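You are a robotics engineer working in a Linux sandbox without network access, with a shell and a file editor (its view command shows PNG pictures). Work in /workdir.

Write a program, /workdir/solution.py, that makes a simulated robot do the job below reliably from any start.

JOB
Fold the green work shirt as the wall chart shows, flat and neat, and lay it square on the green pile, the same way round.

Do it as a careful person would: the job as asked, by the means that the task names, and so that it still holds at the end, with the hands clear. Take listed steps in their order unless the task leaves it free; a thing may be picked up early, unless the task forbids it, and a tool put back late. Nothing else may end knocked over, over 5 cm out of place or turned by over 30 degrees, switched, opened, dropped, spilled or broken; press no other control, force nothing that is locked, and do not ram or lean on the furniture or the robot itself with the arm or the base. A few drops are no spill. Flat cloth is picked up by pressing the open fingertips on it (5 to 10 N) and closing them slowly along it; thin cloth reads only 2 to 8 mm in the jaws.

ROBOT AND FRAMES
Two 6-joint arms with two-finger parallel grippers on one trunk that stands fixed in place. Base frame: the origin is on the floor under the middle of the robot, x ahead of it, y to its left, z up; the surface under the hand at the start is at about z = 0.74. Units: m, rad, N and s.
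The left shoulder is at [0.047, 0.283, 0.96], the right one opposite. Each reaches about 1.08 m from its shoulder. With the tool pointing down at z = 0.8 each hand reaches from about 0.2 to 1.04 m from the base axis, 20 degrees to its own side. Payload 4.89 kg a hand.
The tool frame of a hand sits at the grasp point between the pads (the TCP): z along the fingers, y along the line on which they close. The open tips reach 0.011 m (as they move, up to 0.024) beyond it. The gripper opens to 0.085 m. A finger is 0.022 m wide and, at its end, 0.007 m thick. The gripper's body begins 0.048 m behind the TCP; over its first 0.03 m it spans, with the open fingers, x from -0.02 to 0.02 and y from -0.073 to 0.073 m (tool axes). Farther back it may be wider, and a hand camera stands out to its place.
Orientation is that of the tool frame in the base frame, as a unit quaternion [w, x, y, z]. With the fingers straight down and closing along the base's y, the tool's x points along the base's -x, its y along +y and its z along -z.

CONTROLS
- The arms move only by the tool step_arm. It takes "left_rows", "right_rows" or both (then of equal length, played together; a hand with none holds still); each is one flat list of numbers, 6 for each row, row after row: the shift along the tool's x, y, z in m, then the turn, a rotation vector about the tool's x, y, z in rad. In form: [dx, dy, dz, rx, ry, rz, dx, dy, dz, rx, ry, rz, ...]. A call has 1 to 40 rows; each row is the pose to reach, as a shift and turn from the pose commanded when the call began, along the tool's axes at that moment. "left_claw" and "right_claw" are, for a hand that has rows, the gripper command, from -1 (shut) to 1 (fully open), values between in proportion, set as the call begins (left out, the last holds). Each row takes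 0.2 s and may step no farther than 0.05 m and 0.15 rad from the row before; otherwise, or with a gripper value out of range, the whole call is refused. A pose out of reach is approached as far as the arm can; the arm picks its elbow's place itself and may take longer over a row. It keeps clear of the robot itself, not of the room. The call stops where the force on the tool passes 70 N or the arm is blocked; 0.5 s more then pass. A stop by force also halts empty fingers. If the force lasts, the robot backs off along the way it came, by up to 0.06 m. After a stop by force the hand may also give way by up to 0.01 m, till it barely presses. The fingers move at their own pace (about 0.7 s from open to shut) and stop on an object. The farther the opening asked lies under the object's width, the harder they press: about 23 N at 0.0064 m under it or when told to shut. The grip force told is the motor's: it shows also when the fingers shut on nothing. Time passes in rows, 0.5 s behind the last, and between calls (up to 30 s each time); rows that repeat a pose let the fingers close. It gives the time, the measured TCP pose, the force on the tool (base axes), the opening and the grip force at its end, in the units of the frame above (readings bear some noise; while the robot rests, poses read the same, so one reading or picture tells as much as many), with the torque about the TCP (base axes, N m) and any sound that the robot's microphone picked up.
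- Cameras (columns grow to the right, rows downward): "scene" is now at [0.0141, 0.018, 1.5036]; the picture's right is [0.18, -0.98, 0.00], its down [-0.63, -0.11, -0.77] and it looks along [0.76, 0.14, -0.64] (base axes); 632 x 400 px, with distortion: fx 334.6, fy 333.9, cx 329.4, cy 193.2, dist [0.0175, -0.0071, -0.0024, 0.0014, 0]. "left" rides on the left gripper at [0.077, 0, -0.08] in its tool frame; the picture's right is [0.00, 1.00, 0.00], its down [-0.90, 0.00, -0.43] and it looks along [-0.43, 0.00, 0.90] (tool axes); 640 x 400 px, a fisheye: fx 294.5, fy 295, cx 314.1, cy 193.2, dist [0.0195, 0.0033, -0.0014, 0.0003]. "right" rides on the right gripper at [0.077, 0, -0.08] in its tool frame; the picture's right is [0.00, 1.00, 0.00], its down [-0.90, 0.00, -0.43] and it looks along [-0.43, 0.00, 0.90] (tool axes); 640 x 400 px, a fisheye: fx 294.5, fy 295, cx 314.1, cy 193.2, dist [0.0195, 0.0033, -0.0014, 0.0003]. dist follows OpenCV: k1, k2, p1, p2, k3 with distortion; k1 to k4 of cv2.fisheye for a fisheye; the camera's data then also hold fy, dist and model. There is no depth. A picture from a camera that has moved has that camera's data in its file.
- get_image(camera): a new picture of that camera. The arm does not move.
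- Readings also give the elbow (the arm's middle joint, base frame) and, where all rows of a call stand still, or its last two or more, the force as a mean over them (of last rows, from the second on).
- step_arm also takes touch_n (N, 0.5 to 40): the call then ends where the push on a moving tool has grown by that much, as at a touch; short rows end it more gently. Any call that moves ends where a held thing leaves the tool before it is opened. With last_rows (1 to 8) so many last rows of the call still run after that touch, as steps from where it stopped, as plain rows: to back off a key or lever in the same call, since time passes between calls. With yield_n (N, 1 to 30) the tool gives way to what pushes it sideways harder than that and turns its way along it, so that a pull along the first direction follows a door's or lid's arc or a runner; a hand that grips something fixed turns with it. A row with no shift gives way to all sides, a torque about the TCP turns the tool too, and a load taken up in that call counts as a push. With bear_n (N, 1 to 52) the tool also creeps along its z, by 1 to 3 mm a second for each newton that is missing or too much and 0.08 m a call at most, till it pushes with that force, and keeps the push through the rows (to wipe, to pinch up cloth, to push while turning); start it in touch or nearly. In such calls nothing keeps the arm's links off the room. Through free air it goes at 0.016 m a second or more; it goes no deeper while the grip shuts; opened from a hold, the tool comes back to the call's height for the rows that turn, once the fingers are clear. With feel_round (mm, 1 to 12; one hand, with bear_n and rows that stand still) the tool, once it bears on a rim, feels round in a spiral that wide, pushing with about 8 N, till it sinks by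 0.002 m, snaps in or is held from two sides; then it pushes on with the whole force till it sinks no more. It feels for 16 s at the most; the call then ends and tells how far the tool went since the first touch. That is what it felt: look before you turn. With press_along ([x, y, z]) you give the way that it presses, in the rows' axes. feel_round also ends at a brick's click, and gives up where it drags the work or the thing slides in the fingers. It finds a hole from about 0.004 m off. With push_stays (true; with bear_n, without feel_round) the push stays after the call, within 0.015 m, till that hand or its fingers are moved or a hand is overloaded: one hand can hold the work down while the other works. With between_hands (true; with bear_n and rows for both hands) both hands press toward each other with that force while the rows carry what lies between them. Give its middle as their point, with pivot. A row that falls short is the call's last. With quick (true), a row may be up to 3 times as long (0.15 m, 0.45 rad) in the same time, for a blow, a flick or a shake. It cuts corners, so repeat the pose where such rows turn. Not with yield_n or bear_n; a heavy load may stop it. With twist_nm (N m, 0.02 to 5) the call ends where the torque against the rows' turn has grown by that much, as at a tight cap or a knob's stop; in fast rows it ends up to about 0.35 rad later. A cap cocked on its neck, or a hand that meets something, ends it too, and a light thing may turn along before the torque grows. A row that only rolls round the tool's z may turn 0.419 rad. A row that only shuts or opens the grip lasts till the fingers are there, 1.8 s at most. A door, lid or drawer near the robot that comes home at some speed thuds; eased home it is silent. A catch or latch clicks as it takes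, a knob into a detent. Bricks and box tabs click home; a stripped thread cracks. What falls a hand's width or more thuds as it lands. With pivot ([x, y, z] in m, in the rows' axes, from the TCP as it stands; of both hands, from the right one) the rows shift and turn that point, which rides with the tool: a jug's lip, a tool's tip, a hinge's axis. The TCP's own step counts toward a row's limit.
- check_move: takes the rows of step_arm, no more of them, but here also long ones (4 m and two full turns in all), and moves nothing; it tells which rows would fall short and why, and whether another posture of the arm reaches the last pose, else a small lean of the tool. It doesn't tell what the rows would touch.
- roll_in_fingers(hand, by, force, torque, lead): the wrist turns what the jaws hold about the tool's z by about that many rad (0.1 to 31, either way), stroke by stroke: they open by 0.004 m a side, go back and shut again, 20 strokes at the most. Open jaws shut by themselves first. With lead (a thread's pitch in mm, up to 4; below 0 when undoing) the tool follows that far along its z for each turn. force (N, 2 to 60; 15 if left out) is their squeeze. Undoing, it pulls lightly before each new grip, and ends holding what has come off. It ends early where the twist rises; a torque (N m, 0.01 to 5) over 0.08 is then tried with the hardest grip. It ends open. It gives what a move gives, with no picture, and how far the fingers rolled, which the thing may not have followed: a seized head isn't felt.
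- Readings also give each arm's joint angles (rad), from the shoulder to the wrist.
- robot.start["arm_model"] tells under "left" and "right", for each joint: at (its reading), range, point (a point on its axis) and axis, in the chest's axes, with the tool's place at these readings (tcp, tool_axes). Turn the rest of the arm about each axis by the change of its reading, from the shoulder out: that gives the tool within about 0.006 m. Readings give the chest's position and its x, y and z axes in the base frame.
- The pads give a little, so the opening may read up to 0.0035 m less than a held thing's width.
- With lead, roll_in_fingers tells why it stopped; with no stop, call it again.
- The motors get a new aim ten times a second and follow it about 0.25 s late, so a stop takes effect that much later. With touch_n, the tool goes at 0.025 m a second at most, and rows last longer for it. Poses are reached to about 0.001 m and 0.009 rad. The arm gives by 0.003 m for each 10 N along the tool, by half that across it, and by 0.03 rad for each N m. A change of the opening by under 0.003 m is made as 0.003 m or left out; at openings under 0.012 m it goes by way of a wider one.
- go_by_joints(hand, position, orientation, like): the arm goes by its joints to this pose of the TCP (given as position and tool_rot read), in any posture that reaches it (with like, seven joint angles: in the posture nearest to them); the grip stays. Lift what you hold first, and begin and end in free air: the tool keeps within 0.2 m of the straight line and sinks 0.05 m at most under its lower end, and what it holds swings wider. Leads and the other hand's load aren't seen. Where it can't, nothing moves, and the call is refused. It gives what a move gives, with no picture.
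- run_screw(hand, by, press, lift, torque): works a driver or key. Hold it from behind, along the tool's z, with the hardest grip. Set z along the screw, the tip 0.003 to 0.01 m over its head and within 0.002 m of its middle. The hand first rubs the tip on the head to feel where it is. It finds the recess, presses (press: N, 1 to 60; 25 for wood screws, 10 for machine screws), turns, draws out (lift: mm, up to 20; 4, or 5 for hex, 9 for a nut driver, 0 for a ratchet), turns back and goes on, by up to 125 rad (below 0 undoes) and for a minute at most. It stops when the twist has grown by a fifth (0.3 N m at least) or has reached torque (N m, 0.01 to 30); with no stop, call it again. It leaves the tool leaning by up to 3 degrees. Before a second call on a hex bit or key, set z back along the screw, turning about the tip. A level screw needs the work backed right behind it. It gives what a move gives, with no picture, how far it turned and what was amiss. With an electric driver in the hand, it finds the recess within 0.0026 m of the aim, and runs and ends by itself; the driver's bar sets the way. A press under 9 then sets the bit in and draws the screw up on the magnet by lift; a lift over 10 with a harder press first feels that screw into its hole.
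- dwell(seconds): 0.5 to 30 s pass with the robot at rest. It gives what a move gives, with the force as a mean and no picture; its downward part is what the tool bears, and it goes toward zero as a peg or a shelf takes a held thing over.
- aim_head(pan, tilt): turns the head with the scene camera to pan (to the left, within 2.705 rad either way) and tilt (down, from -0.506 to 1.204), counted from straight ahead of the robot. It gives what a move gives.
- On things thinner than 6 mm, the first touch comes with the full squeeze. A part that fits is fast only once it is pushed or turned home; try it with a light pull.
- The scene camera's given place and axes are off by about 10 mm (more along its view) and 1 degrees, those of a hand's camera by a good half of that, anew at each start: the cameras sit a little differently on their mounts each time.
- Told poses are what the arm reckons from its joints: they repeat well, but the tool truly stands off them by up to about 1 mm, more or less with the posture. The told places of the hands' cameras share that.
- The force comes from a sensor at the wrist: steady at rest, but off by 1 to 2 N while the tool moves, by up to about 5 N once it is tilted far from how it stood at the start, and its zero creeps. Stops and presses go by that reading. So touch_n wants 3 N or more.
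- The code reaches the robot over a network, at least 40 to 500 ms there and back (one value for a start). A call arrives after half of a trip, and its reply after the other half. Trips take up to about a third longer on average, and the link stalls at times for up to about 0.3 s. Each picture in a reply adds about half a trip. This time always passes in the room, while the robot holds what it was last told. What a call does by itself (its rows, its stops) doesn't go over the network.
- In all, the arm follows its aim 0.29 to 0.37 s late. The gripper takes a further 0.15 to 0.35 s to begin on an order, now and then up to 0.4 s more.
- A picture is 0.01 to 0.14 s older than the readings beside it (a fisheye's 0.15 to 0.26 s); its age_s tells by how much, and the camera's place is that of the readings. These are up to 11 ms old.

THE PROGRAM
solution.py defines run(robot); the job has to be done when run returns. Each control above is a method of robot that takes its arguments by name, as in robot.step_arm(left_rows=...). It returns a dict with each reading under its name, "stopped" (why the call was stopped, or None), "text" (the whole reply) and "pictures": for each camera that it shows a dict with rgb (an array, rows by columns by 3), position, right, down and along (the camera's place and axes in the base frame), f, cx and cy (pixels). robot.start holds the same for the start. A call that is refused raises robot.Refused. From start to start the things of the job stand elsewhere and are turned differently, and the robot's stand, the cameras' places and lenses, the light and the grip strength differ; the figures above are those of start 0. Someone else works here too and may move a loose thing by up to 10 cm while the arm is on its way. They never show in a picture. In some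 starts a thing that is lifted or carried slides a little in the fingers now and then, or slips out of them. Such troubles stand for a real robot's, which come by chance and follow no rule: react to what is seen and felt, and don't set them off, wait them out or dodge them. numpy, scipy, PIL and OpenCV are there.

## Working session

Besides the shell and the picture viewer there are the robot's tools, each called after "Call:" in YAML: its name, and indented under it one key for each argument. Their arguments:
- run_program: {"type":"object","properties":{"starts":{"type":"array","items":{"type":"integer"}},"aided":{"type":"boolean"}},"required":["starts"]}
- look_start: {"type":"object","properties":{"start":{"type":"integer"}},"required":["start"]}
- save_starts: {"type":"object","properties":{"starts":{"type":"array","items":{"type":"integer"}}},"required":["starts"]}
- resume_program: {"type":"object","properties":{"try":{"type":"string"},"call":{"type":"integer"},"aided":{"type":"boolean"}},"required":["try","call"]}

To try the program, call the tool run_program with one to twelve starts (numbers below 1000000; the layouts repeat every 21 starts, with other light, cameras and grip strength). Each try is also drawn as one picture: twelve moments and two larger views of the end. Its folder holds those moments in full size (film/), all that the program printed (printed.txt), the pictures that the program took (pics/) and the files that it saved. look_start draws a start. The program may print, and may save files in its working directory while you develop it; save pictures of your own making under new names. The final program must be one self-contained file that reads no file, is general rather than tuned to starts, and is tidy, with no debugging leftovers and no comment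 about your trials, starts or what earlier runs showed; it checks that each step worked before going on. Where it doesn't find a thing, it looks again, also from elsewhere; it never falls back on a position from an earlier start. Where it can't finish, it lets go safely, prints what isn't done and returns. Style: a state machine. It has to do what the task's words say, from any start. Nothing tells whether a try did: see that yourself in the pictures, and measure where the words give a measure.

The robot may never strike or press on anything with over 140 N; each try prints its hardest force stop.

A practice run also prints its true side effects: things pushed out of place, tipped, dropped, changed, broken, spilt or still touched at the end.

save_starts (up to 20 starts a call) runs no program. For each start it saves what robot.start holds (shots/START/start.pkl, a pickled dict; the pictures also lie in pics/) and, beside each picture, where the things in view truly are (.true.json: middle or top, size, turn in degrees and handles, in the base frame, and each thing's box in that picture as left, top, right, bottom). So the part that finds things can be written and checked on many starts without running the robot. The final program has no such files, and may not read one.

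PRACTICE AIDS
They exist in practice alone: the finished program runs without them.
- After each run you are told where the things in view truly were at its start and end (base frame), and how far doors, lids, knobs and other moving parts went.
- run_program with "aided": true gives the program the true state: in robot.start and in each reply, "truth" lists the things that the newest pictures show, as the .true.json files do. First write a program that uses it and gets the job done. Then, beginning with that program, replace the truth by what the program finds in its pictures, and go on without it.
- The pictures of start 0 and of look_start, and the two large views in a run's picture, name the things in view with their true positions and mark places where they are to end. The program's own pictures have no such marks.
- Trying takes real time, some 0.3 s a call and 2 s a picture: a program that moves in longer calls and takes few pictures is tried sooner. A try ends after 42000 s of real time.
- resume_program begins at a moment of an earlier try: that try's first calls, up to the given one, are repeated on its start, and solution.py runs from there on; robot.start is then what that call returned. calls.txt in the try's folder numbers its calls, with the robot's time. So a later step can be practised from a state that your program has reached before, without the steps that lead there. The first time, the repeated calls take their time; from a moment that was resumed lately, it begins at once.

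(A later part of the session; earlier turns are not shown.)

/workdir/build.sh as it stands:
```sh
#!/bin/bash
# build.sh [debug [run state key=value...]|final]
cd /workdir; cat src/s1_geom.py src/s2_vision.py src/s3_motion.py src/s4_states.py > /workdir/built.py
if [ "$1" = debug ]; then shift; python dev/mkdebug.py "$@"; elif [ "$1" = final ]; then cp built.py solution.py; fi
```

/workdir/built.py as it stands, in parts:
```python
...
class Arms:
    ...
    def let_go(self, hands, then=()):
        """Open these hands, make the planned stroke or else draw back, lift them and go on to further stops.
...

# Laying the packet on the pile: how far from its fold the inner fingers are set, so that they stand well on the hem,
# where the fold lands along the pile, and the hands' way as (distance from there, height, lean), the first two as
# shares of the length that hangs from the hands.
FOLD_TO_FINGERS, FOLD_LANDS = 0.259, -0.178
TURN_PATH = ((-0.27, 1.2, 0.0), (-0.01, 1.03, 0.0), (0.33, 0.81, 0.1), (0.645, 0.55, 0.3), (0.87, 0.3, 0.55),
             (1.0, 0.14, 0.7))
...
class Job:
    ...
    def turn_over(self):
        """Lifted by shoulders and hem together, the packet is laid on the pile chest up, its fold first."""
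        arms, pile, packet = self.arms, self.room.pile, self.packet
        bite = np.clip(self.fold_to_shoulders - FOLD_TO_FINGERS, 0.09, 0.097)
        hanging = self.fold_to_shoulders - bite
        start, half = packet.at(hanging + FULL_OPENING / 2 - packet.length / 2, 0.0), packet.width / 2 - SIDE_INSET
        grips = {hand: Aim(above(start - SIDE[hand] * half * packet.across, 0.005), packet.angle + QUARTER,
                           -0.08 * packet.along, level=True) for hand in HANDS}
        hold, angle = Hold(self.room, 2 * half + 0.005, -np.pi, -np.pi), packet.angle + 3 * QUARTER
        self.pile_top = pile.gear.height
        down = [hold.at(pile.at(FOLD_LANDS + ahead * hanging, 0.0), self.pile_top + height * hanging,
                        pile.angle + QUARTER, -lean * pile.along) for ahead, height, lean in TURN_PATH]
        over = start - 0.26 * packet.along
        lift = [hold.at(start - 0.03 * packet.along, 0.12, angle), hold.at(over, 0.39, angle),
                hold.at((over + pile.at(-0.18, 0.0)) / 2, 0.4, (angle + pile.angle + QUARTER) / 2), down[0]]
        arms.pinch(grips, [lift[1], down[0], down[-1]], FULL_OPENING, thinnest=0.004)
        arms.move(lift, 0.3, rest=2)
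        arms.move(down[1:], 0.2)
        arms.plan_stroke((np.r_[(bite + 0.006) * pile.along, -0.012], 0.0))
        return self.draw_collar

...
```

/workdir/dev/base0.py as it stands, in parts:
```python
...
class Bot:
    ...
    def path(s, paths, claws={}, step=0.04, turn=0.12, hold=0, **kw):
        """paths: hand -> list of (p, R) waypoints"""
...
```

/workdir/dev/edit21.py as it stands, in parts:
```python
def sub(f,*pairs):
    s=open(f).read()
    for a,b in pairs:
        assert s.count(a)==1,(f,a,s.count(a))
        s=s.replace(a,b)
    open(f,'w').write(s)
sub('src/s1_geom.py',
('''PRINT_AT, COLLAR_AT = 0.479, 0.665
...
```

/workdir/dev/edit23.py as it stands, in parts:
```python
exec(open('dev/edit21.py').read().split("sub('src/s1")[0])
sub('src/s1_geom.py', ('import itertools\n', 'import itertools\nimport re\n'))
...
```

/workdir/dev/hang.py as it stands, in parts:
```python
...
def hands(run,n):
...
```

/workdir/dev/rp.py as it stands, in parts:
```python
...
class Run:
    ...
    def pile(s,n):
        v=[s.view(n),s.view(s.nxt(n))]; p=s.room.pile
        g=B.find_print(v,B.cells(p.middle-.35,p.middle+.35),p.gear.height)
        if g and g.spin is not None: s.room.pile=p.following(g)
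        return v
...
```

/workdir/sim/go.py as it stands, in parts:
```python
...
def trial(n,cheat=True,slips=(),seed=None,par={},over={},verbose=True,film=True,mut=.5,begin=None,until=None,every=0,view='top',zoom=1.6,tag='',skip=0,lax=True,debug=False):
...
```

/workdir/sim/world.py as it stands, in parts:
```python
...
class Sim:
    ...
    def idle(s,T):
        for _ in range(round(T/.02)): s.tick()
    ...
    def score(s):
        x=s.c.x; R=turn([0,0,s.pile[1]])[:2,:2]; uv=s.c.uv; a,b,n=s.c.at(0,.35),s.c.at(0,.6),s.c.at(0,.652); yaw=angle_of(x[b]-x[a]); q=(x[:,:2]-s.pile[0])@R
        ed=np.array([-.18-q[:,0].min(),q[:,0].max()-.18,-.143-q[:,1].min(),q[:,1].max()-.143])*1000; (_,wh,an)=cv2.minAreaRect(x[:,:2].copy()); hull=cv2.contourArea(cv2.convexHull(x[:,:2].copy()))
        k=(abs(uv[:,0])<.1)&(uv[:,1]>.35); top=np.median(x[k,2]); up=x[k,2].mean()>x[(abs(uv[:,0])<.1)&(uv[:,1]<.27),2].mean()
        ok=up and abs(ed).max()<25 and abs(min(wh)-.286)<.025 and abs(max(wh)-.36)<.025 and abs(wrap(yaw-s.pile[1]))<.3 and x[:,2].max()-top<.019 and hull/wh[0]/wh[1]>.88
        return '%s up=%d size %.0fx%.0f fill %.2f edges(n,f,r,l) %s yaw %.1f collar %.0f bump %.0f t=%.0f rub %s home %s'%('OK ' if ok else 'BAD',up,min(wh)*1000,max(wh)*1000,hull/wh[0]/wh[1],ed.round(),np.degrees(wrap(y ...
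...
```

```bash
cd /workdir/sim; ls -d /tmp/sim*/turn_over.pkl | tr '\n' ' '; cat > pair.py <<'E'
import sys,importlib,io,contextlib,glob,re,os
M=importlib.import_module(sys.argv[1])
for f in sorted(glob.glob('/tmp/sim*/turn_over.pkl'),key=os.path.getmtime)[-9:]:
    n,tag=re.match(r'/tmp/sim(\d+)(.*)/',f).groups()
    try:
        with contextlib.redirect_stdout(io.StringIO()) as o, contextlib.redirect_stderr(io.StringIO()):
            s,job,G=M.trial(int(n),begin='turn_over',until='draw_collar',tag=tag,film=False,verbose=False)
            job.arms.let_go(G['HANDS']); s.idle(1)
        print(sys.argv[1],n,tag,'fts %.3f'%job.fold_to_shoulders,s.score()[:110],'miss' if 'catch' in o.getvalue() else '',flush=True)
    except BaseException as e: print(sys.argv[1],n,tag,'ERR',repr(e)[:80],flush=True)
E
(timeout 150 python pair.py go > /tmp/p1.txt & timeout 150 python pair.py go_old > /tmp/p2.txt & wait); echo; paste -d'\n' /tmp/p2.txt /tmp/p1.txt
```

```text
/tmp/sim0/turn_over.pkl /tmp/sim1/turn_over.pkl /tmp/sim10/turn_over.pkl /tmp/sim11/turn_over.pkl /tmp/sim12/turn_over.pkl /tmp/sim13/turn_over.pkl /tmp/sim14/turn_over.pkl /tmp/sim15/turn_over.pkl /tmp/sim16/turn_over.pkl /tmp/sim17/turn_over.pkl /tmp/sim18/turn_over.pkl /tmp/sim19/turn_over.pkl /tmp/sim1n/turn_over.pkl /tmp/sim1o/turn_over.pkl /tmp/sim2/turn_over.pkl /tmp/sim20/turn_over.pkl /tmp/sim3/turn_over.pkl /tmp/sim4/turn_over.pkl /tmp/sim4n/turn_over.pkl /tmp/sim4o/turn_over.pkl /tmp/sim5/turn_over.pkl /tmp/sim5n/turn_over.pkl /tmp/sim5o/turn_over.pkl /tmp/sim6/turn_over.pkl /tmp/sim7/turn_over.pkl /tmp/sim8/turn_over.pkl /tmp/sim9/turn_over.pkl 
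go_old 5  fts 0.273 BAD up=1 size 220x274 fill 0.87 edges(n,f,r,l) [-62. -77. -18.  11.] yaw 19.2 collar 6 bump 49 t=169 rub 0.0 h miss
go 5  fts 0.276 BAD up=1 size 203x286 fill 0.93 edges(n,f,r,l) [ -47. -102.    0.    3.] yaw 17.0 collar 5 bump 56 t=158 rub 0 
go_old 7  fts 0.288 BAD up=1 size 266x272 fill 0.86 edges(n,f,r,l) [-11. -72.  -8.   5.] yaw -14.4 collar -34 bump 38 t=170 rub 0. miss
go 7  fts 0.266 BAD up=1 size 194x282 fill 0.92 edges(n,f,r,l) [ -45. -118.   -4.    6.] yaw 10.6 collar -7 bump 61 t=165 rub  
go_old 1  fts 0.297 BAD up=1 size 270x296 fill 0.87 edges(n,f,r,l) [-39. -54. -11.  25.] yaw 8.3 collar 7 bump 47 t=213 rub 0.0 ho 
go 1  fts 0.283 BAD up=1 size 211x299 fill 0.93 edges(n,f,r,l) [-44. -98.  -1.  19.] yaw 14.0 collar 4 bump 64 t=229 rub 0.0 h miss
go_old 1 n fts 0.297 BAD up=1 size 270x296 fill 0.87 edges(n,f,r,l) [-39. -54. -11.  25.] yaw 8.3 collar 7 bump 47 t=213 rub 0.0 ho 
go 1 n fts 0.283 BAD up=1 size 211x299 fill 0.93 edges(n,f,r,l) [-44. -98.  -1.  19.] yaw 14.0 collar 4 bump 64 t=229 rub 0.0 h miss
go_old 1 o fts 0.300 BAD up=1 size 266x296 fill 0.91 edges(n,f,r,l) [-41. -55.   5.  13.] yaw 4.2 collar 1 bump 54 t=198 rub 0.0 ho 
go 1 o fts 0.300 BAD up=1 size 232x288 fill 0.89 edges(n,f,r,l) [-60. -63.   7.   3.] yaw 11.7 collar 6 bump 76 t=200 rub 0.0 h 
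go_old 4 o fts 0.288 BAD up=1 size 233x275 fill 0.84 edges(n,f,r,l) [-67. -60. -11.   0.] yaw 4.9 collar -8 bump 59 t=155 rub 0.0 h 
go 4 o fts 0.288 BAD up=1 size 231x279 fill 0.84 edges(n,f,r,l) [-26. -99.  -8.   7.] yaw 0.1 collar -16 bump 48 t=156 rub 0.0  
go_old 4 n fts 0.296 BAD up=1 size 238x275 fill 0.89 edges(n,f,r,l) [-25. -88. -11.   3.] yaw 3.3 collar -15 bump 48 t=170 rub 0.0  
go 4 n fts 0.296 BAD up=1 size 252x271 fill 0.85 edges(n,f,r,l) [-27. -81. -21.   6.] yaw 3.3 collar 1 bump 37 t=172 rub 0.0 ho 
go_old 5 n fts 0.287 BAD up=1 size 241x278 fill 0.90 edges(n,f,r,l) [-72. -46.   0.  -7.] yaw 8.9 collar 0 bump 36 t=172 rub 0.0 ho 
go 5 n fts 0.287 BAD up=1 size 217x283 fill 0.93 edges(n,f,r,l) [-46. -89.   4.  -7.] yaw 9.7 collar -8 bump 71 t=172 rub 0.0 h 
go_old 5 o fts 0.273 BAD up=1 size 220x274 fill 0.87 edges(n,f,r,l) [-62. -77. -18.  11.] yaw 19.2 collar 6 bump 49 t=169 rub 0.0 h miss
go 5 o fts 0.276 BAD up=1 size 203x286 fill 0.93 edges(n,f,r,l) [ -47. -102.    0.    3.] yaw 17.0 collar 5 bump 56 t=158 rub 0 
```

```bash
cd /workdir; python - <<'E'
exec(open('dev/edit21.py').read().split("sub('src/s1")[0])
sub('src/s4_states.py',
('''# Laying the packet on the pile: how far from its fold the inner fingers are set, so that they stand well on the hem,
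# where the fold lands along the pile, and the hands' way as (distance from there, height, lean), the first two as
# shares of the length that hangs from the hands.
FOLD_TO_FINGERS, FOLD_LANDS = 0.259, -0.178
''','''# Laying the packet on the pile: how far in from the shoulders it is pinched, so that the hem is well in the jaws,
# where its fold lands along the pile, and the hands' way as (distance from there, height, lean), the first two as
# shares of the length that hangs from the hands.
BITE, FOLD_LANDS = 0.093, -0.178
'''),
('''        bite = np.clip(self.fold_to_shoulders - FOLD_TO_FINGERS, 0.09, 0.097)
        hanging = self.fold_to_shoulders - bite
''','''        hanging = self.fold_to_shoulders - BITE
'''),
('''(bite + 0.006) * pile.along''','''(BITE + 0.006) * pile.along'''))
E
./build.sh final; awk 'length>120{print FILENAME": "FNR": "length}' solution.py; grep -n "bite\|FOLD_TO_FINGERS\|BITE" solution.py; python -m pyflakes solution.py 2>&1 | head; rm -rf dev/src_025; cp -r src dev/src_025; cd sim; (timeout 100 python go.py 4 film=0 tag=\"n\" 2>&1 | tail -9 | cut -c1-150) & (cd ../dev; timeout 100 python endkin.py "[0,2,9,13]" | grep -oE "rows [0-9]+.*"); wait; cd ..; ./build.sh final; cmp built.py solution.py && echo same
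```

```text
873:BITE, FOLD_LANDS = 0.093, -0.178
1315:        hanging = self.fold_to_shoulders - BITE
1329:        arms.plan_stroke((np.r_[(BITE + 0.006) * pile.along, -0.012], 0.0))
python3.13: No module named pyflakes
rows 335 turn apart 0.050 | hem:clear=-0.013 fetch:clear=-0.006
rows 313 turn apart 0.019 | turn:clear=-0.014
rows 403 turn apart 0.026 |
rows 228 turn apart 0.042 | turn:clear=-0.003
 147.3 turn_over -190..71(172) -190..95(224) -166..119(264) -142..119(255) -119..166(230) len 324 top 76
 165.5 draw_collar 
 181.9 check BAD up=1 size 231x276 fill 0.88 edges(n,f,r,l) [ -26. -103.  -18.    9.] yaw 3.9 collar -7 bump 41 t=182 rub 0.0 home [0. 0.]
 185.0 return_pile 
 185.0 smooth_chest 
 226.1 look_over 
Done: the shirt lies folded on the pile.
room [-0.    -0.01   0.02   0.004  0.174] pile [0. 0.] 0.002
4 look_over BAD up=1 size 231x276 fill 0.88 edges(n,f,r,l) [ -26. -103.  -18.    9.] yaw 3.9 collar -7 bump 41 t=231 rub 0.0 home [0. 0.] wall 33 ['ov
same
```

Call:
run_program:
  starts: [233,234,235,236,237,239,241,242,243,246,249,251]
  aided: false

```text
start 233: the program ran to its end; ended at 255 s after 138 calls; force stops 0; side effects: none; picture: runs/025_start233/film.png
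truly, at the start (base frame, m): green work shirt middle [0.659, -0.344, 0.781], its own corners (two of the hem, then the upper outer ends) [[0.534, -0.275, 0.742], [0.663, -0.326, 0.741], [0.56, -0.403, 0.743], [0.606, -0.254, 0.741]], the middle of its top edge [0.795, -0.38, 0.749], 13% lying open; folded green shirt middle [0.565, -0.752, 0.769], turned -77.0 degrees; red clamp middle [0.55, 0.105, 0.749], turned -90.0 degrees; folded green shirt middle [0.577, -0.74, 0.749], turned -79.0 degrees; brass bushing middle [0.43, 0.105, 0.75], turned -90.0 degrees; nylon wheel middle [0.61, 0.175, 0.75], turned -90.0 degrees; black pulley middle [0.485, 0.175, 0.749], turned -90.0 degrees; bracket middle [0.37, 0.175, 0.749], turned -90.0 degrees; blue box inner wall middle [0.495, 0.252, 0.741], turned to -0.0 degrees (shut 90.0, open 0.0)
truly, at the end (base frame, m): green work shirt middle [0.537, -0.74, 0.791], its own corners (two of the hem, then the upper outer ends) [[0.678, -0.631, 0.785], [0.693, -0.773, 0.795], [0.523, -0.693, 0.797], [0.597, -0.773, 0.792]], the middle of its top edge [0.677, -0.708, 0.785], 26% lying open; folded green shirt middle [0.555, -0.745, 0.769], turned -76.0 degrees; folded green shirt middle [0.569, -0.743, 0.749], turned -77.0 degrees
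truly, parts that move: blue box inner wall turns from 90 (shut) to 0 (open) degrees: -0 at the start, -0 to -0 on the way, -0 at the end; blue box wall top turns from 90 (shut) to 0 (open) degrees: -0 at the start, -0 to -0 on the way, -0 at the end; blue box front wall turns from 90 (shut) to 0 (open) degrees: -0 at the start, -0 to -0 on the way, -0 at the end; blue box right front ear turns from 90 (shut) to 0 (open) degrees: -0 at the start, -0 to -0 on the way, -0 at the end; blue box left front ear turns from 90 (shut) to 0 (open) degrees: -0 at the start, -0 to -0 on the way, -0 at the end; blue box left side turns from 90 (shut) to 0 (open) degrees: 0 at the start, 0 to 0 on the way, 0 at the end; blue box right side turns from 90 (shut) to 0 (open) degrees: 0 at the start, 0 to 0 on the way, 0 at the end
Done: the shirt lies folded on the pile.

start 234: the program ran to its end; ended at 325 s after 139 calls; force stops 0; side effects: none; picture: runs/025_start234/film.png
truly, at the start (base frame, m): green work shirt middle [0.698, -0.039, 0.781], its own corners (two of the hem, then the upper outer ends) [[0.567, 0.018, 0.742], [0.7, -0.021, 0.741], [0.605, -0.107, 0.743], [0.637, 0.046, 0.741]], the middle of its top edge [0.837, -0.061, 0.749], 13% lying open; red clamp middle [0.55, 0.405, 0.749], turned -90.0 degrees; folded green shirt middle [0.585, -0.416, 0.769], turned -100.0 degrees; nylon wheel middle [0.61, 0.475, 0.75], turned -90.0 degrees; folded green shirt middle [0.601, -0.414, 0.749], turned -102.0 degrees; brass bushing middle [0.43, 0.405, 0.75], turned -90.0 degrees; black pulley middle [0.485, 0.475, 0.749], turned -90.0 degrees; blue box inner wall middle [0.495, 0.552, 0.741], turned to -0.0 degrees (shut 90.0, open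 0.0); bracket middle [0.37, 0.475, 0.749], turned -90.0 degrees
truly, at the end (base frame, m): green work shirt middle [0.557, -0.408, 0.79], its own corners (two of the hem, then the upper outer ends) [[0.709, -0.413, 0.785], [0.684, -0.489, 0.786], [0.612, -0.38, 0.788], [0.567, -0.458, 0.795]], the middle of its top edge [0.74, -0.43, 0.781], 29% lying open; folded green shirt middle [0.576, -0.412, 0.769], turned -98.0 degrees; folded green shirt middle [0.592, -0.42, 0.749], turned -100.0 degrees
truly, parts that move: blue box inner wall turns from 90 (shut) to 0 (open) degrees: -0 at the start, -0 to -0 on the way, -0 at the end; blue box right front ear turns from 90 (shut) to 0 (open) degrees: -0 at the start, -0 to -0 on the way, -0 at the end; blue box wall top turns from 90 (shut) to 0 (open) degrees: -0 at the start, -0 to -0 on the way, -0 at the end; blue box front wall turns from 90 (shut) to 0 (open) degrees: -0 at the start, -0 to -0 on the way, -0 at the end; blue box left front ear turns from 90 (shut) to 0 (open) degrees: -0 at the start, -0 to -0 on the way, -0 at the end; blue box left side turns from 90 (shut) to 0 (open) degrees: 0 at the start, 0 to 0 on the way, 0 at the end; blue box right side turns from 90 (shut) to 0 (open) degrees: 0 at the start, 0 to 0 on the way, 0 at the end
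Done: the shirt lies folded on the pile.

start 235: the program ran to its end; ended at 233 s after 123 calls; force stops 0; side effects: none; picture: runs/025_start235/film.png
truly, at the start (base frame, m): green work shirt middle [0.615, 0.085, 0.781], its own corners (two of the hem, then the upper outer ends) [[0.477, 0.123, 0.742], [0.614, 0.104, 0.741], [0.532, 0.005, 0.743], [0.542, 0.161, 0.741]], the middle of its top edge [0.755, 0.082, 0.749], 13% lying open; folded green shirt middle [0.566, -0.399, 0.769], turned -100.0 degrees; folded green shirt middle [0.582, -0.398, 0.749], turned -102.0 degrees; red clamp middle [0.5, 0.455, 0.749], turned -90.0 degrees; brass bushing middle [0.38, 0.455, 0.75], turned -90.0 degrees; nylon wheel middle [0.56, 0.525, 0.75], turned -90.0 degrees; black pulley middle [0.435, 0.525, 0.749], turned -90.0 degrees
truly, at the end (base frame, m): green work shirt middle [0.555, -0.398, 0.79], its own corners (two of the hem, then the upper outer ends) [[0.702, -0.393, 0.786], [0.669, -0.503, 0.789], [0.598, -0.356, 0.792], [0.565, -0.417, 0.788]], the middle of its top edge [0.723, -0.45, 0.781], 29% lying open; folded green shirt middle [0.567, -0.399, 0.769], turned -100.0 degrees; folded green shirt middle [0.582, -0.398, 0.749], turned -102.0 degrees
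truly, parts that move: blue box inner wall turns from 90 (shut) to 0 (open) degrees: -0 at the start, -0 to -0 on the way, -0 at the end; blue box wall top turns from 90 (shut) to 0 (open) degrees: -0 at the start, -0 to -0 on the way, -0 at the end; blue box right front ear turns from 90 (shut) to 0 (open) degrees: -0 at the start, -0 to -0 on the way, -0 at the end; blue box front wall turns from 90 (shut) to 0 (open) degrees: -0 at the start, -0 to -0 on the way, -0 at the end; blue box left front ear turns from 90 (shut) to 0 (open) degrees: -0 at the start, -0 to -0 on the way, -0 at the end; blue box right side turns from 90 (shut) to 0 (open) degrees: 0 at the start, 0 to 0 on the way, 0 at the end; blue box left side turns from 90 (shut) to 0 (open) degrees: 0 at the start, 0 to 0 on the way, 0 at the end
Done: the shirt lies folded on the pile.

start 236: the program ran to its end; ended at 242 s after 131 calls; force stops 0; side effects: none; picture: runs/025_start236/film.png
truly, at the start (base frame, m): green work shirt middle [0.572, 0.045, 0.781], its own corners (two of the hem, then the upper outer ends) [[0.432, 0.071, 0.742], [0.57, 0.063, 0.741], [0.496, -0.042, 0.743], [0.493, 0.115, 0.741]], the middle of its top edge [0.712, 0.054, 0.749], 13% lying open; red clamp middle [0.45, 0.405, 0.749], turned -90.0 degrees; nylon wheel middle [0.51, 0.475, 0.75], turned -90.0 degrees; brass bushing middle [0.33, 0.405, 0.75], turned -90.0 degrees; black pulley middle [0.385, 0.475, 0.749], turned -90.0 degrees; folded green shirt middle [0.464, -0.38, 0.769], turned -90.0 degrees; blue box inner wall middle [0.395, 0.552, 0.741], turned to -0.0 degrees (shut 90.0, open 0.0); folded green shirt middle [0.481, -0.376, 0.749], turned -92.0 degrees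; bracket middle [0.27, 0.475, 0.749], turned -90.0 degrees; blue box right front ear middle [0.511, 0.606, 0.741], turned to -0.0 degrees (shut 90.0, open 0.0); blue box wall top middle [0.395, 0.579, 0.741], turned to -0.0 degrees (shut 90.0, open 0.0); blue box front wall middle [0.395, 0.607, 0.741], turned to -0.0 degrees (shut 90.0, open 0.0)
truly, at the end (base frame, m): green work shirt middle [0.44, -0.379, 0.789], its own corners (two of the hem, then the upper outer ends) [[0.582, -0.349, 0.792], [0.572, -0.447, 0.79], [0.477, -0.336, 0.788], [0.442, -0.366, 0.789]], the middle of its top edge [0.632, -0.379, 0.781], 31% lying open; folded green shirt middle [0.464, -0.38, 0.769], turned -90.0 degrees; folded green shirt middle [0.481, -0.376, 0.749], turned -92.0 degrees
truly, parts that move: blue box inner wall turns from 90 (shut) to 0 (open) degrees: -0 at the start, -0 to -0 on the way, -0 at the end; blue box right front ear turns from 90 (shut) to 0 (open) degrees: -0 at the start, -0 to -0 on the way, -0 at the end; blue box wall top turns from 90 (shut) to 0 (open) degrees: -0 at the start, -0 to -0 on the way, -0 at the end; blue box front wall turns from 90 (shut) to 0 (open) degrees: -0 at the start, -0 to -0 on the way, -0 at the end; blue box left front ear turns from 90 (shut) to 0 (open) degrees: -0 at the start, -0 to -0 on the way, -0 at the end; blue box right side turns from 90 (shut) to 0 (open) degrees: 0 at the start, 0 to 0 on the way, 0 at the end; blue box left side turns from 90 (shut) to 0 (open) degrees: 0 at the start, 0 to 0 on the way, 0 at the end
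Done: the shirt lies folded on the pile.

start 237: the program ran to its end; ended at 331 s after 147 calls; force stops 0; side effects: none; picture: runs/025_start237/film.png
truly, at the start (base frame, m): green work shirt middle [0.642, -0.005, 0.781], its own corners (two of the hem, then the upper outer ends) [[0.508, 0.044, 0.742], [0.643, 0.014, 0.741], [0.554, -0.078, 0.743], [0.576, 0.077, 0.741]], the middle of its top edge [0.782, -0.018, 0.749], 13% lying open; red clamp middle [0.6, 0.355, 0.749], turned -90.0 degrees; nylon wheel middle [0.66, 0.425, 0.75], turned -90.0 degrees; black pulley middle [0.535, 0.425, 0.749], turned -90.0 degrees; brass bushing middle [0.48, 0.355, 0.75], turned -90.0 degrees; folded green shirt middle [0.681, -0.496, 0.769], turned -98.0 degrees; folded green shirt middle [0.696, -0.496, 0.749], turned -101.0 degrees; blue box inner wall middle [0.545, 0.502, 0.741], turned to -0.0 degrees (shut 90.0, open 0.0); blue box right front ear middle [0.661, 0.556, 0.741], turned to -0.0 degrees (shut 90.0, open 0.0); bracket middle [0.42, 0.425, 0.749], turned -90.0 degrees; blue box wall top middle [0.545, 0.529, 0.741], turned to -0.0 degrees (shut 90.0, open 0.0)
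truly, at the end (base frame, m): green work shirt middle [0.651, -0.483, 0.791], its own corners (two of the hem, then the upper outer ends) [[0.797, -0.438, 0.781], [0.777, -0.573, 0.787], [0.694, -0.453, 0.784], [0.69, -0.524, 0.791]], the middle of its top edge [0.837, -0.504, 0.781], 29% lying open; folded green shirt middle [0.672, -0.486, 0.769], turned -96.0 degrees; folded green shirt middle [0.689, -0.496, 0.749], turned -99.0 degrees
truly, parts that move: blue box inner wall turns from 90 (shut) to 0 (open) degrees: -0 at the start, -0 to -0 on the way, -0 at the end; blue box right front ear turns from 90 (shut) to 0 (open) degrees: -0 at the start, -0 to -0 on the way, -0 at the end; blue box wall top turns from 90 (shut) to 0 (open) degrees: -0 at the start, -0 to -0 on the way, -0 at the end; blue box front wall turns from 90 (shut) to 0 (open) degrees: -0 at the start, -0 to -0 on the way, -0 at the end; blue box left front ear turns from 90 (shut) to 0 (open) degrees: -0 at the start, -0 to -0 on the way, -0 at the end; blue box left side turns from 90 (shut) to 0 (open) degrees: 0 at the start, 0 to 0 on the way, 0 at the end; blue box right side turns from 90 (shut) to 0 (open) degrees: 0 at the start, 0 to 0 on the way, 0 at the end
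Done: the shirt lies folded on the pile.

start 239: the program ran to its end; ended at 260 s after 135 calls; force stops 0; side effects: none; picture: runs/025_start239/film.png
truly, at the start (base frame, m): green work shirt middle [0.468, 0.032, 0.781], its own corners (two of the hem, then the upper outer ends) [[0.361, 0.126, 0.742], [0.476, 0.048, 0.741], [0.358, -0.004, 0.743], [0.436, 0.132, 0.741]], the middle of its top edge [0.593, -0.033, 0.749], 13% lying open; folded green shirt middle [0.566, -0.456, 0.769], turned -97.0 degrees; folded green shirt middle [0.582, -0.457, 0.749], turned -100.0 degrees; red clamp middle [0.45, 0.405, 0.749], turned -90.0 degrees; nylon wheel middle [0.51, 0.475, 0.75], turned -90.0 degrees; brass bushing middle [0.33, 0.405, 0.75], turned -90.0 degrees; black pulley middle [0.385, 0.475, 0.749], turned -90.0 degrees
truly, at the end (base frame, m): green work shirt middle [0.527, -0.447, 0.79], its own corners (two of the hem, then the upper outer ends) [[0.698, -0.407, 0.785], [0.654, -0.538, 0.791], [0.552, -0.408, 0.786], [0.528, -0.483, 0.791]], the middle of its top edge [0.709, -0.464, 0.781], 28% lying open; folded green shirt middle [0.554, -0.451, 0.769], turned -95.0 degrees; folded green shirt middle [0.572, -0.461, 0.749], turned -98.0 degrees
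truly, parts that move: blue box inner wall turns from 90 (shut) to 0 (open) degrees: -0 at the start, -0 to -0 on the way, -0 at the end; blue box right front ear turns from 90 (shut) to 0 (open) degrees: -0 at the start, -0 to -0 on the way, -0 at the end; blue box wall top turns from 90 (shut) to 0 (open) degrees: -0 at the start, -0 to -0 on the way, -0 at the end; blue box front wall turns from 90 (shut) to 0 (open) degrees: -0 at the start, -0 to -0 on the way, -0 at the end; blue box left front ear turns from 90 (shut) to 0 (open) degrees: -0 at the start, -0 to -0 on the way, -0 at the end; blue box right side turns from 90 (shut) to 0 (open) degrees: 0 at the start, 0 to 0 on the way, 0 at the end; blue box left side turns from 90 (shut) to 0 (open) degrees: 0 at the start, 0 to 0 on the way, 0 at the end
Done: the shirt lies folded on the pile.

start 241: the program ran to its end; ended at 250 s after 121 calls; force stops 0; side effects: none; picture: runs/025_start241/film.png
truly, at the start (base frame, m): green work shirt middle [0.555, 0.057, 0.781], its own corners (two of the hem, then the upper outer ends) [[0.429, 0.125, 0.742], [0.558, 0.075, 0.741], [0.456, -0.003, 0.743], [0.501, 0.148, 0.741]], the middle of its top edge [0.691, 0.023, 0.749], 13% lying open; folded green shirt middle [0.56, -0.416, 0.769], turned -70.0 degrees; folded green shirt middle [0.57, -0.41, 0.749], turned -73.0 degrees; red clamp middle [0.45, 0.405, 0.749], turned -90.0 degrees; nylon wheel middle [0.51, 0.475, 0.75], turned -90.0 degrees; brass bushing middle [0.33, 0.405, 0.75], turned -90.0 degrees; black pulley middle [0.385, 0.475, 0.749], turned -90.0 degrees
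truly, at the end (base frame, m): green work shirt middle [0.535, -0.424, 0.79], its own corners (two of the hem, then the upper outer ends) [[0.656, -0.347, 0.789], [0.699, -0.432, 0.787], [0.539, -0.386, 0.788], [0.592, -0.444, 0.788]], the middle of its top edge [0.713, -0.365, 0.781], 30% lying open; folded green shirt middle [0.56, -0.416, 0.769], turned -70.0 degrees; folded green shirt middle [0.57, -0.41, 0.749], turned -73.0 degrees
truly, parts that move: blue box inner wall turns from 90 (shut) to 0 (open) degrees: -0 at the start, -0 to -0 on the way, -0 at the end; blue box right front ear turns from 90 (shut) to 0 (open) degrees: -0 at the start, -0 to -0 on the way, -0 at the end; blue box wall top turns from 90 (shut) to 0 (open) degrees: -0 at the start, -0 to -0 on the way, -0 at the end; blue box front wall turns from 90 (shut) to 0 (open) degrees: -0 at the start, -0 to -0 on the way, -0 at the end; blue box left front ear turns from 90 (shut) to 0 (open) degrees: -0 at the start, -0 to -0 on the way, -0 at the end; blue box right side turns from 90 (shut) to 0 (open) degrees: 0 at the start, 0 to 0 on the way, 0 at the end; blue box left side turns from 90 (shut) to 0 (open) degrees: 0 at the start, 0 to 0 on the way, 0 at the end
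Done: the shirt lies folded on the pile.

start 242: the program ran to its end; ended at 334 s after 156 calls; force stops 0; side effects: none; picture: runs/025_start242/film.png
truly, at the start (base frame, m): green work shirt middle [0.762, -0.218, 0.781], its own corners (two of the hem, then the upper outer ends) [[0.623, -0.189, 0.742], [0.76, -0.2, 0.741], [0.684, -0.304, 0.743], [0.685, -0.147, 0.741]], the middle of its top edge [0.902, -0.213, 0.749], 13% lying open; brass bushing middle [0.53, 0.205, 0.75], turned -90.0 degrees; red clamp middle [0.65, 0.205, 0.749], turned -90.0 degrees; black pulley middle [0.585, 0.275, 0.749], turned -90.0 degrees; bracket middle [0.47, 0.275, 0.749], turned -90.0 degrees; nylon wheel middle [0.71, 0.275, 0.75], turned -90.0 degrees; blue box inner wall middle [0.595, 0.352, 0.741], turned to -0.0 degrees (shut 90.0, open 0.0); blue box wall top middle [0.595, 0.379, 0.741], turned to -0.0 degrees (shut 90.0, open 0.0); blue box front wall middle [0.595, 0.407, 0.741], turned to -0.0 degrees (shut 90.0, open 0.0); blue box left front ear middle [0.479, 0.406, 0.741], turned to -0.0 degrees (shut 90.0, open 0.0); blue box right front ear middle [0.711, 0.406, 0.741], turned to -0.0 degrees (shut 90.0, open 0.0)
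truly, at the end (base frame, m): green work shirt middle [0.712, -0.6, 0.79], its own corners (two of the hem, then the upper outer ends) [[0.855, -0.514, 0.795], [0.877, -0.629, 0.787], [0.704, -0.562, 0.784], [0.75, -0.624, 0.789]], the middle of its top edge [0.861, -0.549, 0.791], 27% lying open; folded green shirt middle [0.726, -0.598, 0.769], turned -77.0 degrees; folded green shirt middle [0.729, -0.598, 0.749], turned -78.0 degrees
truly, parts that move: blue box inner wall turns from 90 (shut) to 0 (open) degrees: -0 at the start, -0 to -0 on the way, -0 at the end; blue box wall top turns from 90 (shut) to 0 (open) degrees: -0 at the start, -0 to -0 on the way, -0 at the end; blue box front wall turns from 90 (shut) to 0 (open) degrees: -0 at the start, -0 to -0 on the way, -0 at the end; blue box left front ear turns from 90 (shut) to 0 (open) degrees: -0 at the start, -0 to -0 on the way, -0 at the end; blue box right front ear turns from 90 (shut) to 0 (open) degrees: -0 at the start, -0 to -0 on the way, -0 at the end; blue box left side turns from 90 (shut) to 0 (open) degrees: 0 at the start, 0 to 0 on the way, 0 at the end; blue box right side turns from 90 (shut) to 0 (open) degrees: 0 at the start, 0 to 0 on the way, 0 at the end
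Done: the shirt lies folded on the pile.

start 243: the program ran to its end; ended at 267 s after 152 calls; force stops 0; side effects: none; picture: runs/025_start243/film.png
truly, at the start (base frame, m): green work shirt middle [0.631, -0.244, 0.781], its own corners (two of the hem, then the upper outer ends) [[0.502, -0.183, 0.742], [0.634, -0.226, 0.741], [0.536, -0.309, 0.743], [0.573, -0.157, 0.741]], the middle of its top edge [0.769, -0.272, 0.749], 13% lying open; folded green shirt middle [0.611, -0.627, 0.769], turned -92.0 degrees; folded green shirt middle [0.628, -0.626, 0.749], turned -95.0 degrees; red clamp middle [0.55, 0.205, 0.749], turned -90.0 degrees; brass bushing middle [0.43, 0.205, 0.75], turned -90.0 degrees; nylon wheel middle [0.61, 0.275, 0.75], turned -90.0 degrees; black pulley middle [0.485, 0.275, 0.749], turned -90.0 degrees; bracket middle [0.37, 0.275, 0.749], turned -90.0 degrees
truly, at the end (base frame, m): green work shirt middle [0.587, -0.611, 0.791], its own corners (two of the hem, then the upper outer ends) [[0.748, -0.562, 0.786], [0.725, -0.692, 0.79], [0.616, -0.587, 0.785], [0.638, -0.656, 0.789]], the middle of its top edge [0.767, -0.624, 0.781], 29% lying open; folded green shirt middle [0.608, -0.617, 0.769], turned -92.0 degrees; folded green shirt middle [0.618, -0.624, 0.749], turned -94.0 degrees
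truly, parts that move: blue box inner wall turns from 90 (shut) to 0 (open) degrees: -0 at the start, -0 to -0 on the way, -0 at the end; blue box right front ear turns from 90 (shut) to 0 (open) degrees: -0 at the start, -0 to -0 on the way, -0 at the end; blue box wall top turns from 90 (shut) to 0 (open) degrees: -0 at the start, -0 to -0 on the way, -0 at the end; blue box left front ear turns from 90 (shut) to 0 (open) degrees: -0 at the start, -0 to -0 on the way, -0 at the end; blue box front wall turns from 90 (shut) to 0 (open) degrees: -0 at the start, -0 to -0 on the way, -0 at the end; blue box left side turns from 90 (shut) to 0 (open) degrees: 0 at the start, 0 to 0 on the way, 0 at the end; blue box right side turns from 90 (shut) to 0 (open) degrees: 0 at the start, 0 to 0 on the way, 0 at the end
Done: the shirt lies folded on the pile.

start 246: the program ran to its end; ended at 252 s after 146 calls; force stops 0; side effects: none; picture: runs/025_start246/film.png
truly, at the start (base frame, m): green work shirt middle [0.67, -0.039, 0.781], its own corners (two of the hem, then the upper outer ends) [[0.533, 0.003, 0.742], [0.67, -0.02, 0.741], [0.585, -0.117, 0.743], [0.599, 0.039, 0.741]], the middle of its top edge [0.81, -0.046, 0.749], 13% lying open; red clamp middle [0.55, 0.405, 0.749], turned -90.0 degrees; nylon wheel middle [0.61, 0.475, 0.75], turned -90.0 degrees; folded green shirt middle [0.667, -0.446, 0.769], turned -94.0 degrees; brass bushing middle [0.43, 0.405, 0.75], turned -90.0 degrees; black pulley middle [0.485, 0.475, 0.749], turned -90.0 degrees; folded green shirt middle [0.684, -0.448, 0.749], turned -96.0 degrees
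truly, at the end (base frame, m): green work shirt middle [0.633, -0.436, 0.79], its own corners (two of the hem, then the upper outer ends) [[0.809, -0.378, 0.792], [0.792, -0.511, 0.785], [0.666, -0.397, 0.791], [0.644, -0.478, 0.795]], the middle of its top edge [0.806, -0.447, 0.781], 28% lying open; folded green shirt middle [0.66, -0.44, 0.769], turned -92.0 degrees; folded green shirt middle [0.677, -0.446, 0.749], turned -94.0 degrees
truly, parts that move: blue box right front ear turns from 90 (shut) to 0 (open) degrees: -0 at the start, -0 to -0 on the way, -0 at the end; blue box inner wall turns from 90 (shut) to 0 (open) degrees: -0 at the start, -0 to -0 on the way, -0 at the end; blue box wall top turns from 90 (shut) to 0 (open) degrees: -0 at the start, -0 to -0 on the way, -0 at the end; blue box front wall turns from 90 (shut) to 0 (open) degrees: -0 at the start, -0 to -0 on the way, -0 at the end; blue box left front ear turns from 90 (shut) to 0 (open) degrees: -0 at the start, -0 to -0 on the way, -0 at the end; blue box left side turns from 90 (shut) to 0 (open) degrees: 0 at the start, 0 to 0 on the way, 0 at the end; blue box right side turns from 90 (shut) to 0 (open) degrees: 0 at the start, 0 to 0 on the way, 0 at the end
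Done: the shirt lies folded on the pile.

start 249: the program ran to its end; ended at 226 s after 120 calls; force stops 0; side effects: none; picture: runs/025_start249/film.png
truly, at the start (base frame, m): green work shirt middle [0.717, 0.029, 0.781], its own corners (two of the hem, then the upper outer ends) [[0.591, 0.096, 0.742], [0.72, 0.047, 0.741], [0.619, -0.032, 0.743], [0.662, 0.119, 0.741]], the middle of its top edge [0.853, -0.004, 0.749], 13% lying open; brass bushing middle [0.48, 0.455, 0.75], turned -90.0 degrees; red clamp middle [0.6, 0.455, 0.749], turned -90.0 degrees; folded green shirt middle [0.599, -0.332, 0.769], turned -91.0 degrees; folded green shirt middle [0.616, -0.33, 0.749], turned -93.0 degrees; black pulley middle [0.535, 0.525, 0.749], turned -90.0 degrees; bracket middle [0.42, 0.525, 0.749], turned -90.0 degrees; nylon wheel middle [0.66, 0.525, 0.75], turned -90.0 degrees
truly, at the end (base frame, m): green work shirt middle [0.581, -0.328, 0.791], its own corners (two of the hem, then the upper outer ends) [[0.732, -0.308, 0.79], [0.707, -0.416, 0.793], [0.612, -0.298, 0.788], [0.587, -0.352, 0.788]], the middle of its top edge [0.761, -0.332, 0.781], 28% lying open; folded green shirt middle [0.599, -0.332, 0.769], turned -91.0 degrees; folded green shirt middle [0.616, -0.33, 0.749], turned -93.0 degrees
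truly, parts that move: blue box inner wall turns from 90 (shut) to 0 (open) degrees: -0 at the start, -0 to -0 on the way, -0 at the end; blue box wall top turns from 90 (shut) to 0 (open) degrees: -0 at the start, -0 to -0 on the way, -0 at the end; blue box front wall turns from 90 (shut) to 0 (open) degrees: -0 at the start, -0 to -0 on the way, -0 at the end; blue box right front ear turns from 90 (shut) to 0 (open) degrees: -0 at the start, -0 to -0 on the way, -0 at the end; blue box left front ear turns from 90 (shut) to 0 (open) degrees: -0 at the start, -0 to -0 on the way, -0 at the end; blue box left side turns from 90 (shut) to 0 (open) degrees: 0 at the start, 0 to 0 on the way, 0 at the end; blue box right side turns from 90 (shut) to 0 (open) degrees: 0 at the start, 0 to 0 on the way, 0 at the end
take_shoulder: the shoulder does not lie open
Done: the shirt lies folded on the pile.

start 251: the program ran to its end; ended at 370 s after 221 calls; force stops 0; side effects: none; picture: runs/025_start251/film.png
truly, at the start (base frame, m): green work shirt middle [0.593, 0.003, 0.781], its own corners (two of the hem, then the upper outer ends) [[0.483, 0.094, 0.742], [0.6, 0.02, 0.741], [0.485, -0.037, 0.743], [0.558, 0.102, 0.741]], the middle of its top edge [0.72, -0.058, 0.749], 13% lying open; folded green shirt middle [0.597, -0.516, 0.769], turned -83.0 degrees; red clamp middle [0.5, 0.355, 0.749], turned -90.0 degrees; folded green shirt middle [0.611, -0.503, 0.749], turned -86.0 degrees; brass bushing middle [0.38, 0.355, 0.75], turned -90.0 degrees; nylon wheel middle [0.56, 0.425, 0.75], turned -90.0 degrees; black pulley middle [0.435, 0.425, 0.749], turned -90.0 degrees; bracket middle [0.32, 0.425, 0.749], turned -90.0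 degrees; blue box inner wall middle [0.445, 0.502, 0.741], turned to -0.0 degrees (shut 90.0, open 0.0); blue box wall top middle [0.445, 0.529, 0.741], turned to -0.0 degrees (shut 90.0, open 0.0)
truly, at the end (base frame, m): green work shirt middle [0.569, -0.519, 0.792], its own corners (two of the hem, then the upper outer ends) [[0.696, -0.461, 0.786], [0.739, -0.58, 0.796], [0.521, -0.486, 0.784], [0.663, -0.471, 0.791]], the middle of its top edge [0.695, -0.563, 0.816], 27% lying open; folded green shirt middle [0.602, -0.509, 0.769], turned -81.0 degrees; folded green shirt middle [0.618, -0.501, 0.749], turned -83.0 degrees
truly, parts that move: blue box inner wall turns from 90 (shut) to 0 (open) degrees: -0 at the start, -0 to -0 on the way, -0 at the end; blue box wall top turns from 90 (shut) to 0 (open) degrees: -0 at the start, -0 to -0 on the way, -0 at the end; blue box right front ear turns from 90 (shut) to 0 (open) degrees: -0 at the start, -0 to -0 on the way, -0 at the end; blue box left front ear turns from 90 (shut) to 0 (open) degrees: -0 at the start, -0 to -0 on the way, -0 at the end; blue box front wall turns from 90 (shut) to 0 (open) degrees: -0 at the start, -0 to -0 on the way, -0 at the end; blue box right side turns from 90 (shut) to 0 (open) degrees: 0 at the start, 0 to 0 on the way, 0 at the end; blue box left side turns from 90 (shut) to 0 (open) degrees: 0 at the start, 0 to 0 on the way, 0 at the end
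return_pile: the pile does not go where it is pushed
Done: the shirt lies folded on the pile.
Not done: putting the pile back in its place.
```

```bash
cd /workdir; cat > dev/j25.py <<'E'
import numpy as np
D={233:((.537,-.74,.791),[(.678,-.631),(.693,-.773)],(.677,-.708,.785),(.555,-.745),-76),
234:((.557,-.408,.79),[(.709,-.413),(.684,-.489)],(.74,-.43,.781),(.576,-.412),-98),
235:((.555,-.398,.79),[(.702,-.393),(.669,-.503)],(.723,-.45,.781),(.567,-.399),-100),
236:((.44,-.379,.789),[(.582,-.349),(.572,-.447)],(.632,-.379,.781),(.464,-.38),-90),
237:((.651,-.483,.791),[(.797,-.438),(.777,-.573)],(.837,-.504,.781),(.672,-.486),-96),
239:((.527,-.447,.79),[(.698,-.407),(.654,-.538)],(.709,-.464,.781),(.554,-.451),-95),
241:((.535,-.424,.79),[(.656,-.347),(.699,-.432)],(.713,-.365,.781),(.56,-.416),-70),
242:((.712,-.6,.79),[(.855,-.514),(.877,-.629)],(.861,-.549,.791),(.726,-.598),-77),
243:((.587,-.611,.791),[(.748,-.562),(.725,-.692)],(.767,-.624,.781),(.608,-.617),-92),
246:((.633,-.436,.79),[(.809,-.378),(.792,-.511)],(.806,-.447,.781),(.66,-.44),-92),
249:((.581,-.328,.791),[(.732,-.308),(.707,-.416)],(.761,-.332,.781),(.599,-.332),-91),
251:((.569,-.519,.792),[(.696,-.461),(.739,-.58)],(.695,-.563,.816),(.602,-.509),-81)}
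for n,(m,h,k,p,y) in D.items():
    a=np.radians(y+90); R=np.array([[np.cos(a),np.sin(a)],[-np.sin(a),np.cos(a)]]); L=lambda q:(R@(np.array(q[:2])-p)*1000).round().astype(int).tolist()
    print(n,'middle',L(m),'neck',L(k),k[2],'hem',L(h[0]),L(h[1]))
E
python dev/j25.py; ls runs/025_start251/pics | grep png | tr '\n' ' '; ls runs/025_start251/film
```

```text
233 middle [-16, 9] neck [127, 6] 0.785 hem [147, 81] [127, -61]
234 middle [-19, 1] neck [165, 5] 0.781 hem [132, 18] [118, -61]
235 middle [-12, -1] neck [162, -23] 0.781 hem [132, 29] [119, -85]
236 middle [-24, 1] neck [168, 1] 0.781 hem [118, 31] [108, -67]
237 middle [-21, 1] neck [166, -1] 0.781 hem [119, 61] [114, -76]
239 middle [-27, 2] neck [156, 1] 0.781 hem [140, 56] [107, -78]
241 middle [-26, 1] neck [161, -4] 0.781 hem [114, 32] [125, -63]
242 middle [-14, 1] neck [143, 17] 0.791 hem [145, 53] [140, -64]
243 middle [-21, 5] neck [159, -1] 0.781 hem [138, 60] [120, -71]
246 middle [-27, 3] neck [146, -2] 0.781 hem [147, 67] [134, -66]
249 middle [-18, 4] neck [162, 3] 0.781 hem [133, 26] [109, -82]
251 middle [-34, -5] neck [83, -68] 0.816 hem [100, 33] [124, -92]
000_left.png 000_right.png 000_scene.png 002_left.png 003_right.png 005_left.png 006_right.png 010_left.png 011_right.png 027_right.png 036_scene.png 045_right.png 062_left.png 074_left.png 075_right.png 086_left.png 087_right.png 098_left.png 099_right.png 107_left.png 108_right.png 118_left.png 119_right.png 133_left.png 134_right.png 142_left.png 143_right.png 150_left.png 151_right.png 158_left.png 159_right.png 166_left.png 167_right.png 173_left.png 174_right.png 181_left.png 182_right.png 189_left.png 190_right.png 196_left.png 197_right.png 204_left.png 205_right.png 212_left.png 213_right.png 219_left.png 220_right.png 227_left.png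 228_right.png 234_left.png 235_right.png 242_left.png 243_right.png 249_left.png 250_right.png 257_left.png 258_right.png 00_0s.png
01_25s.png
02_45s.png
03_68s.png
04_88s.png
05_114s.png
06_137s.png
07_173s.png
08_205s.png
09_260s.png
10_307s.png
11_370s.png
```

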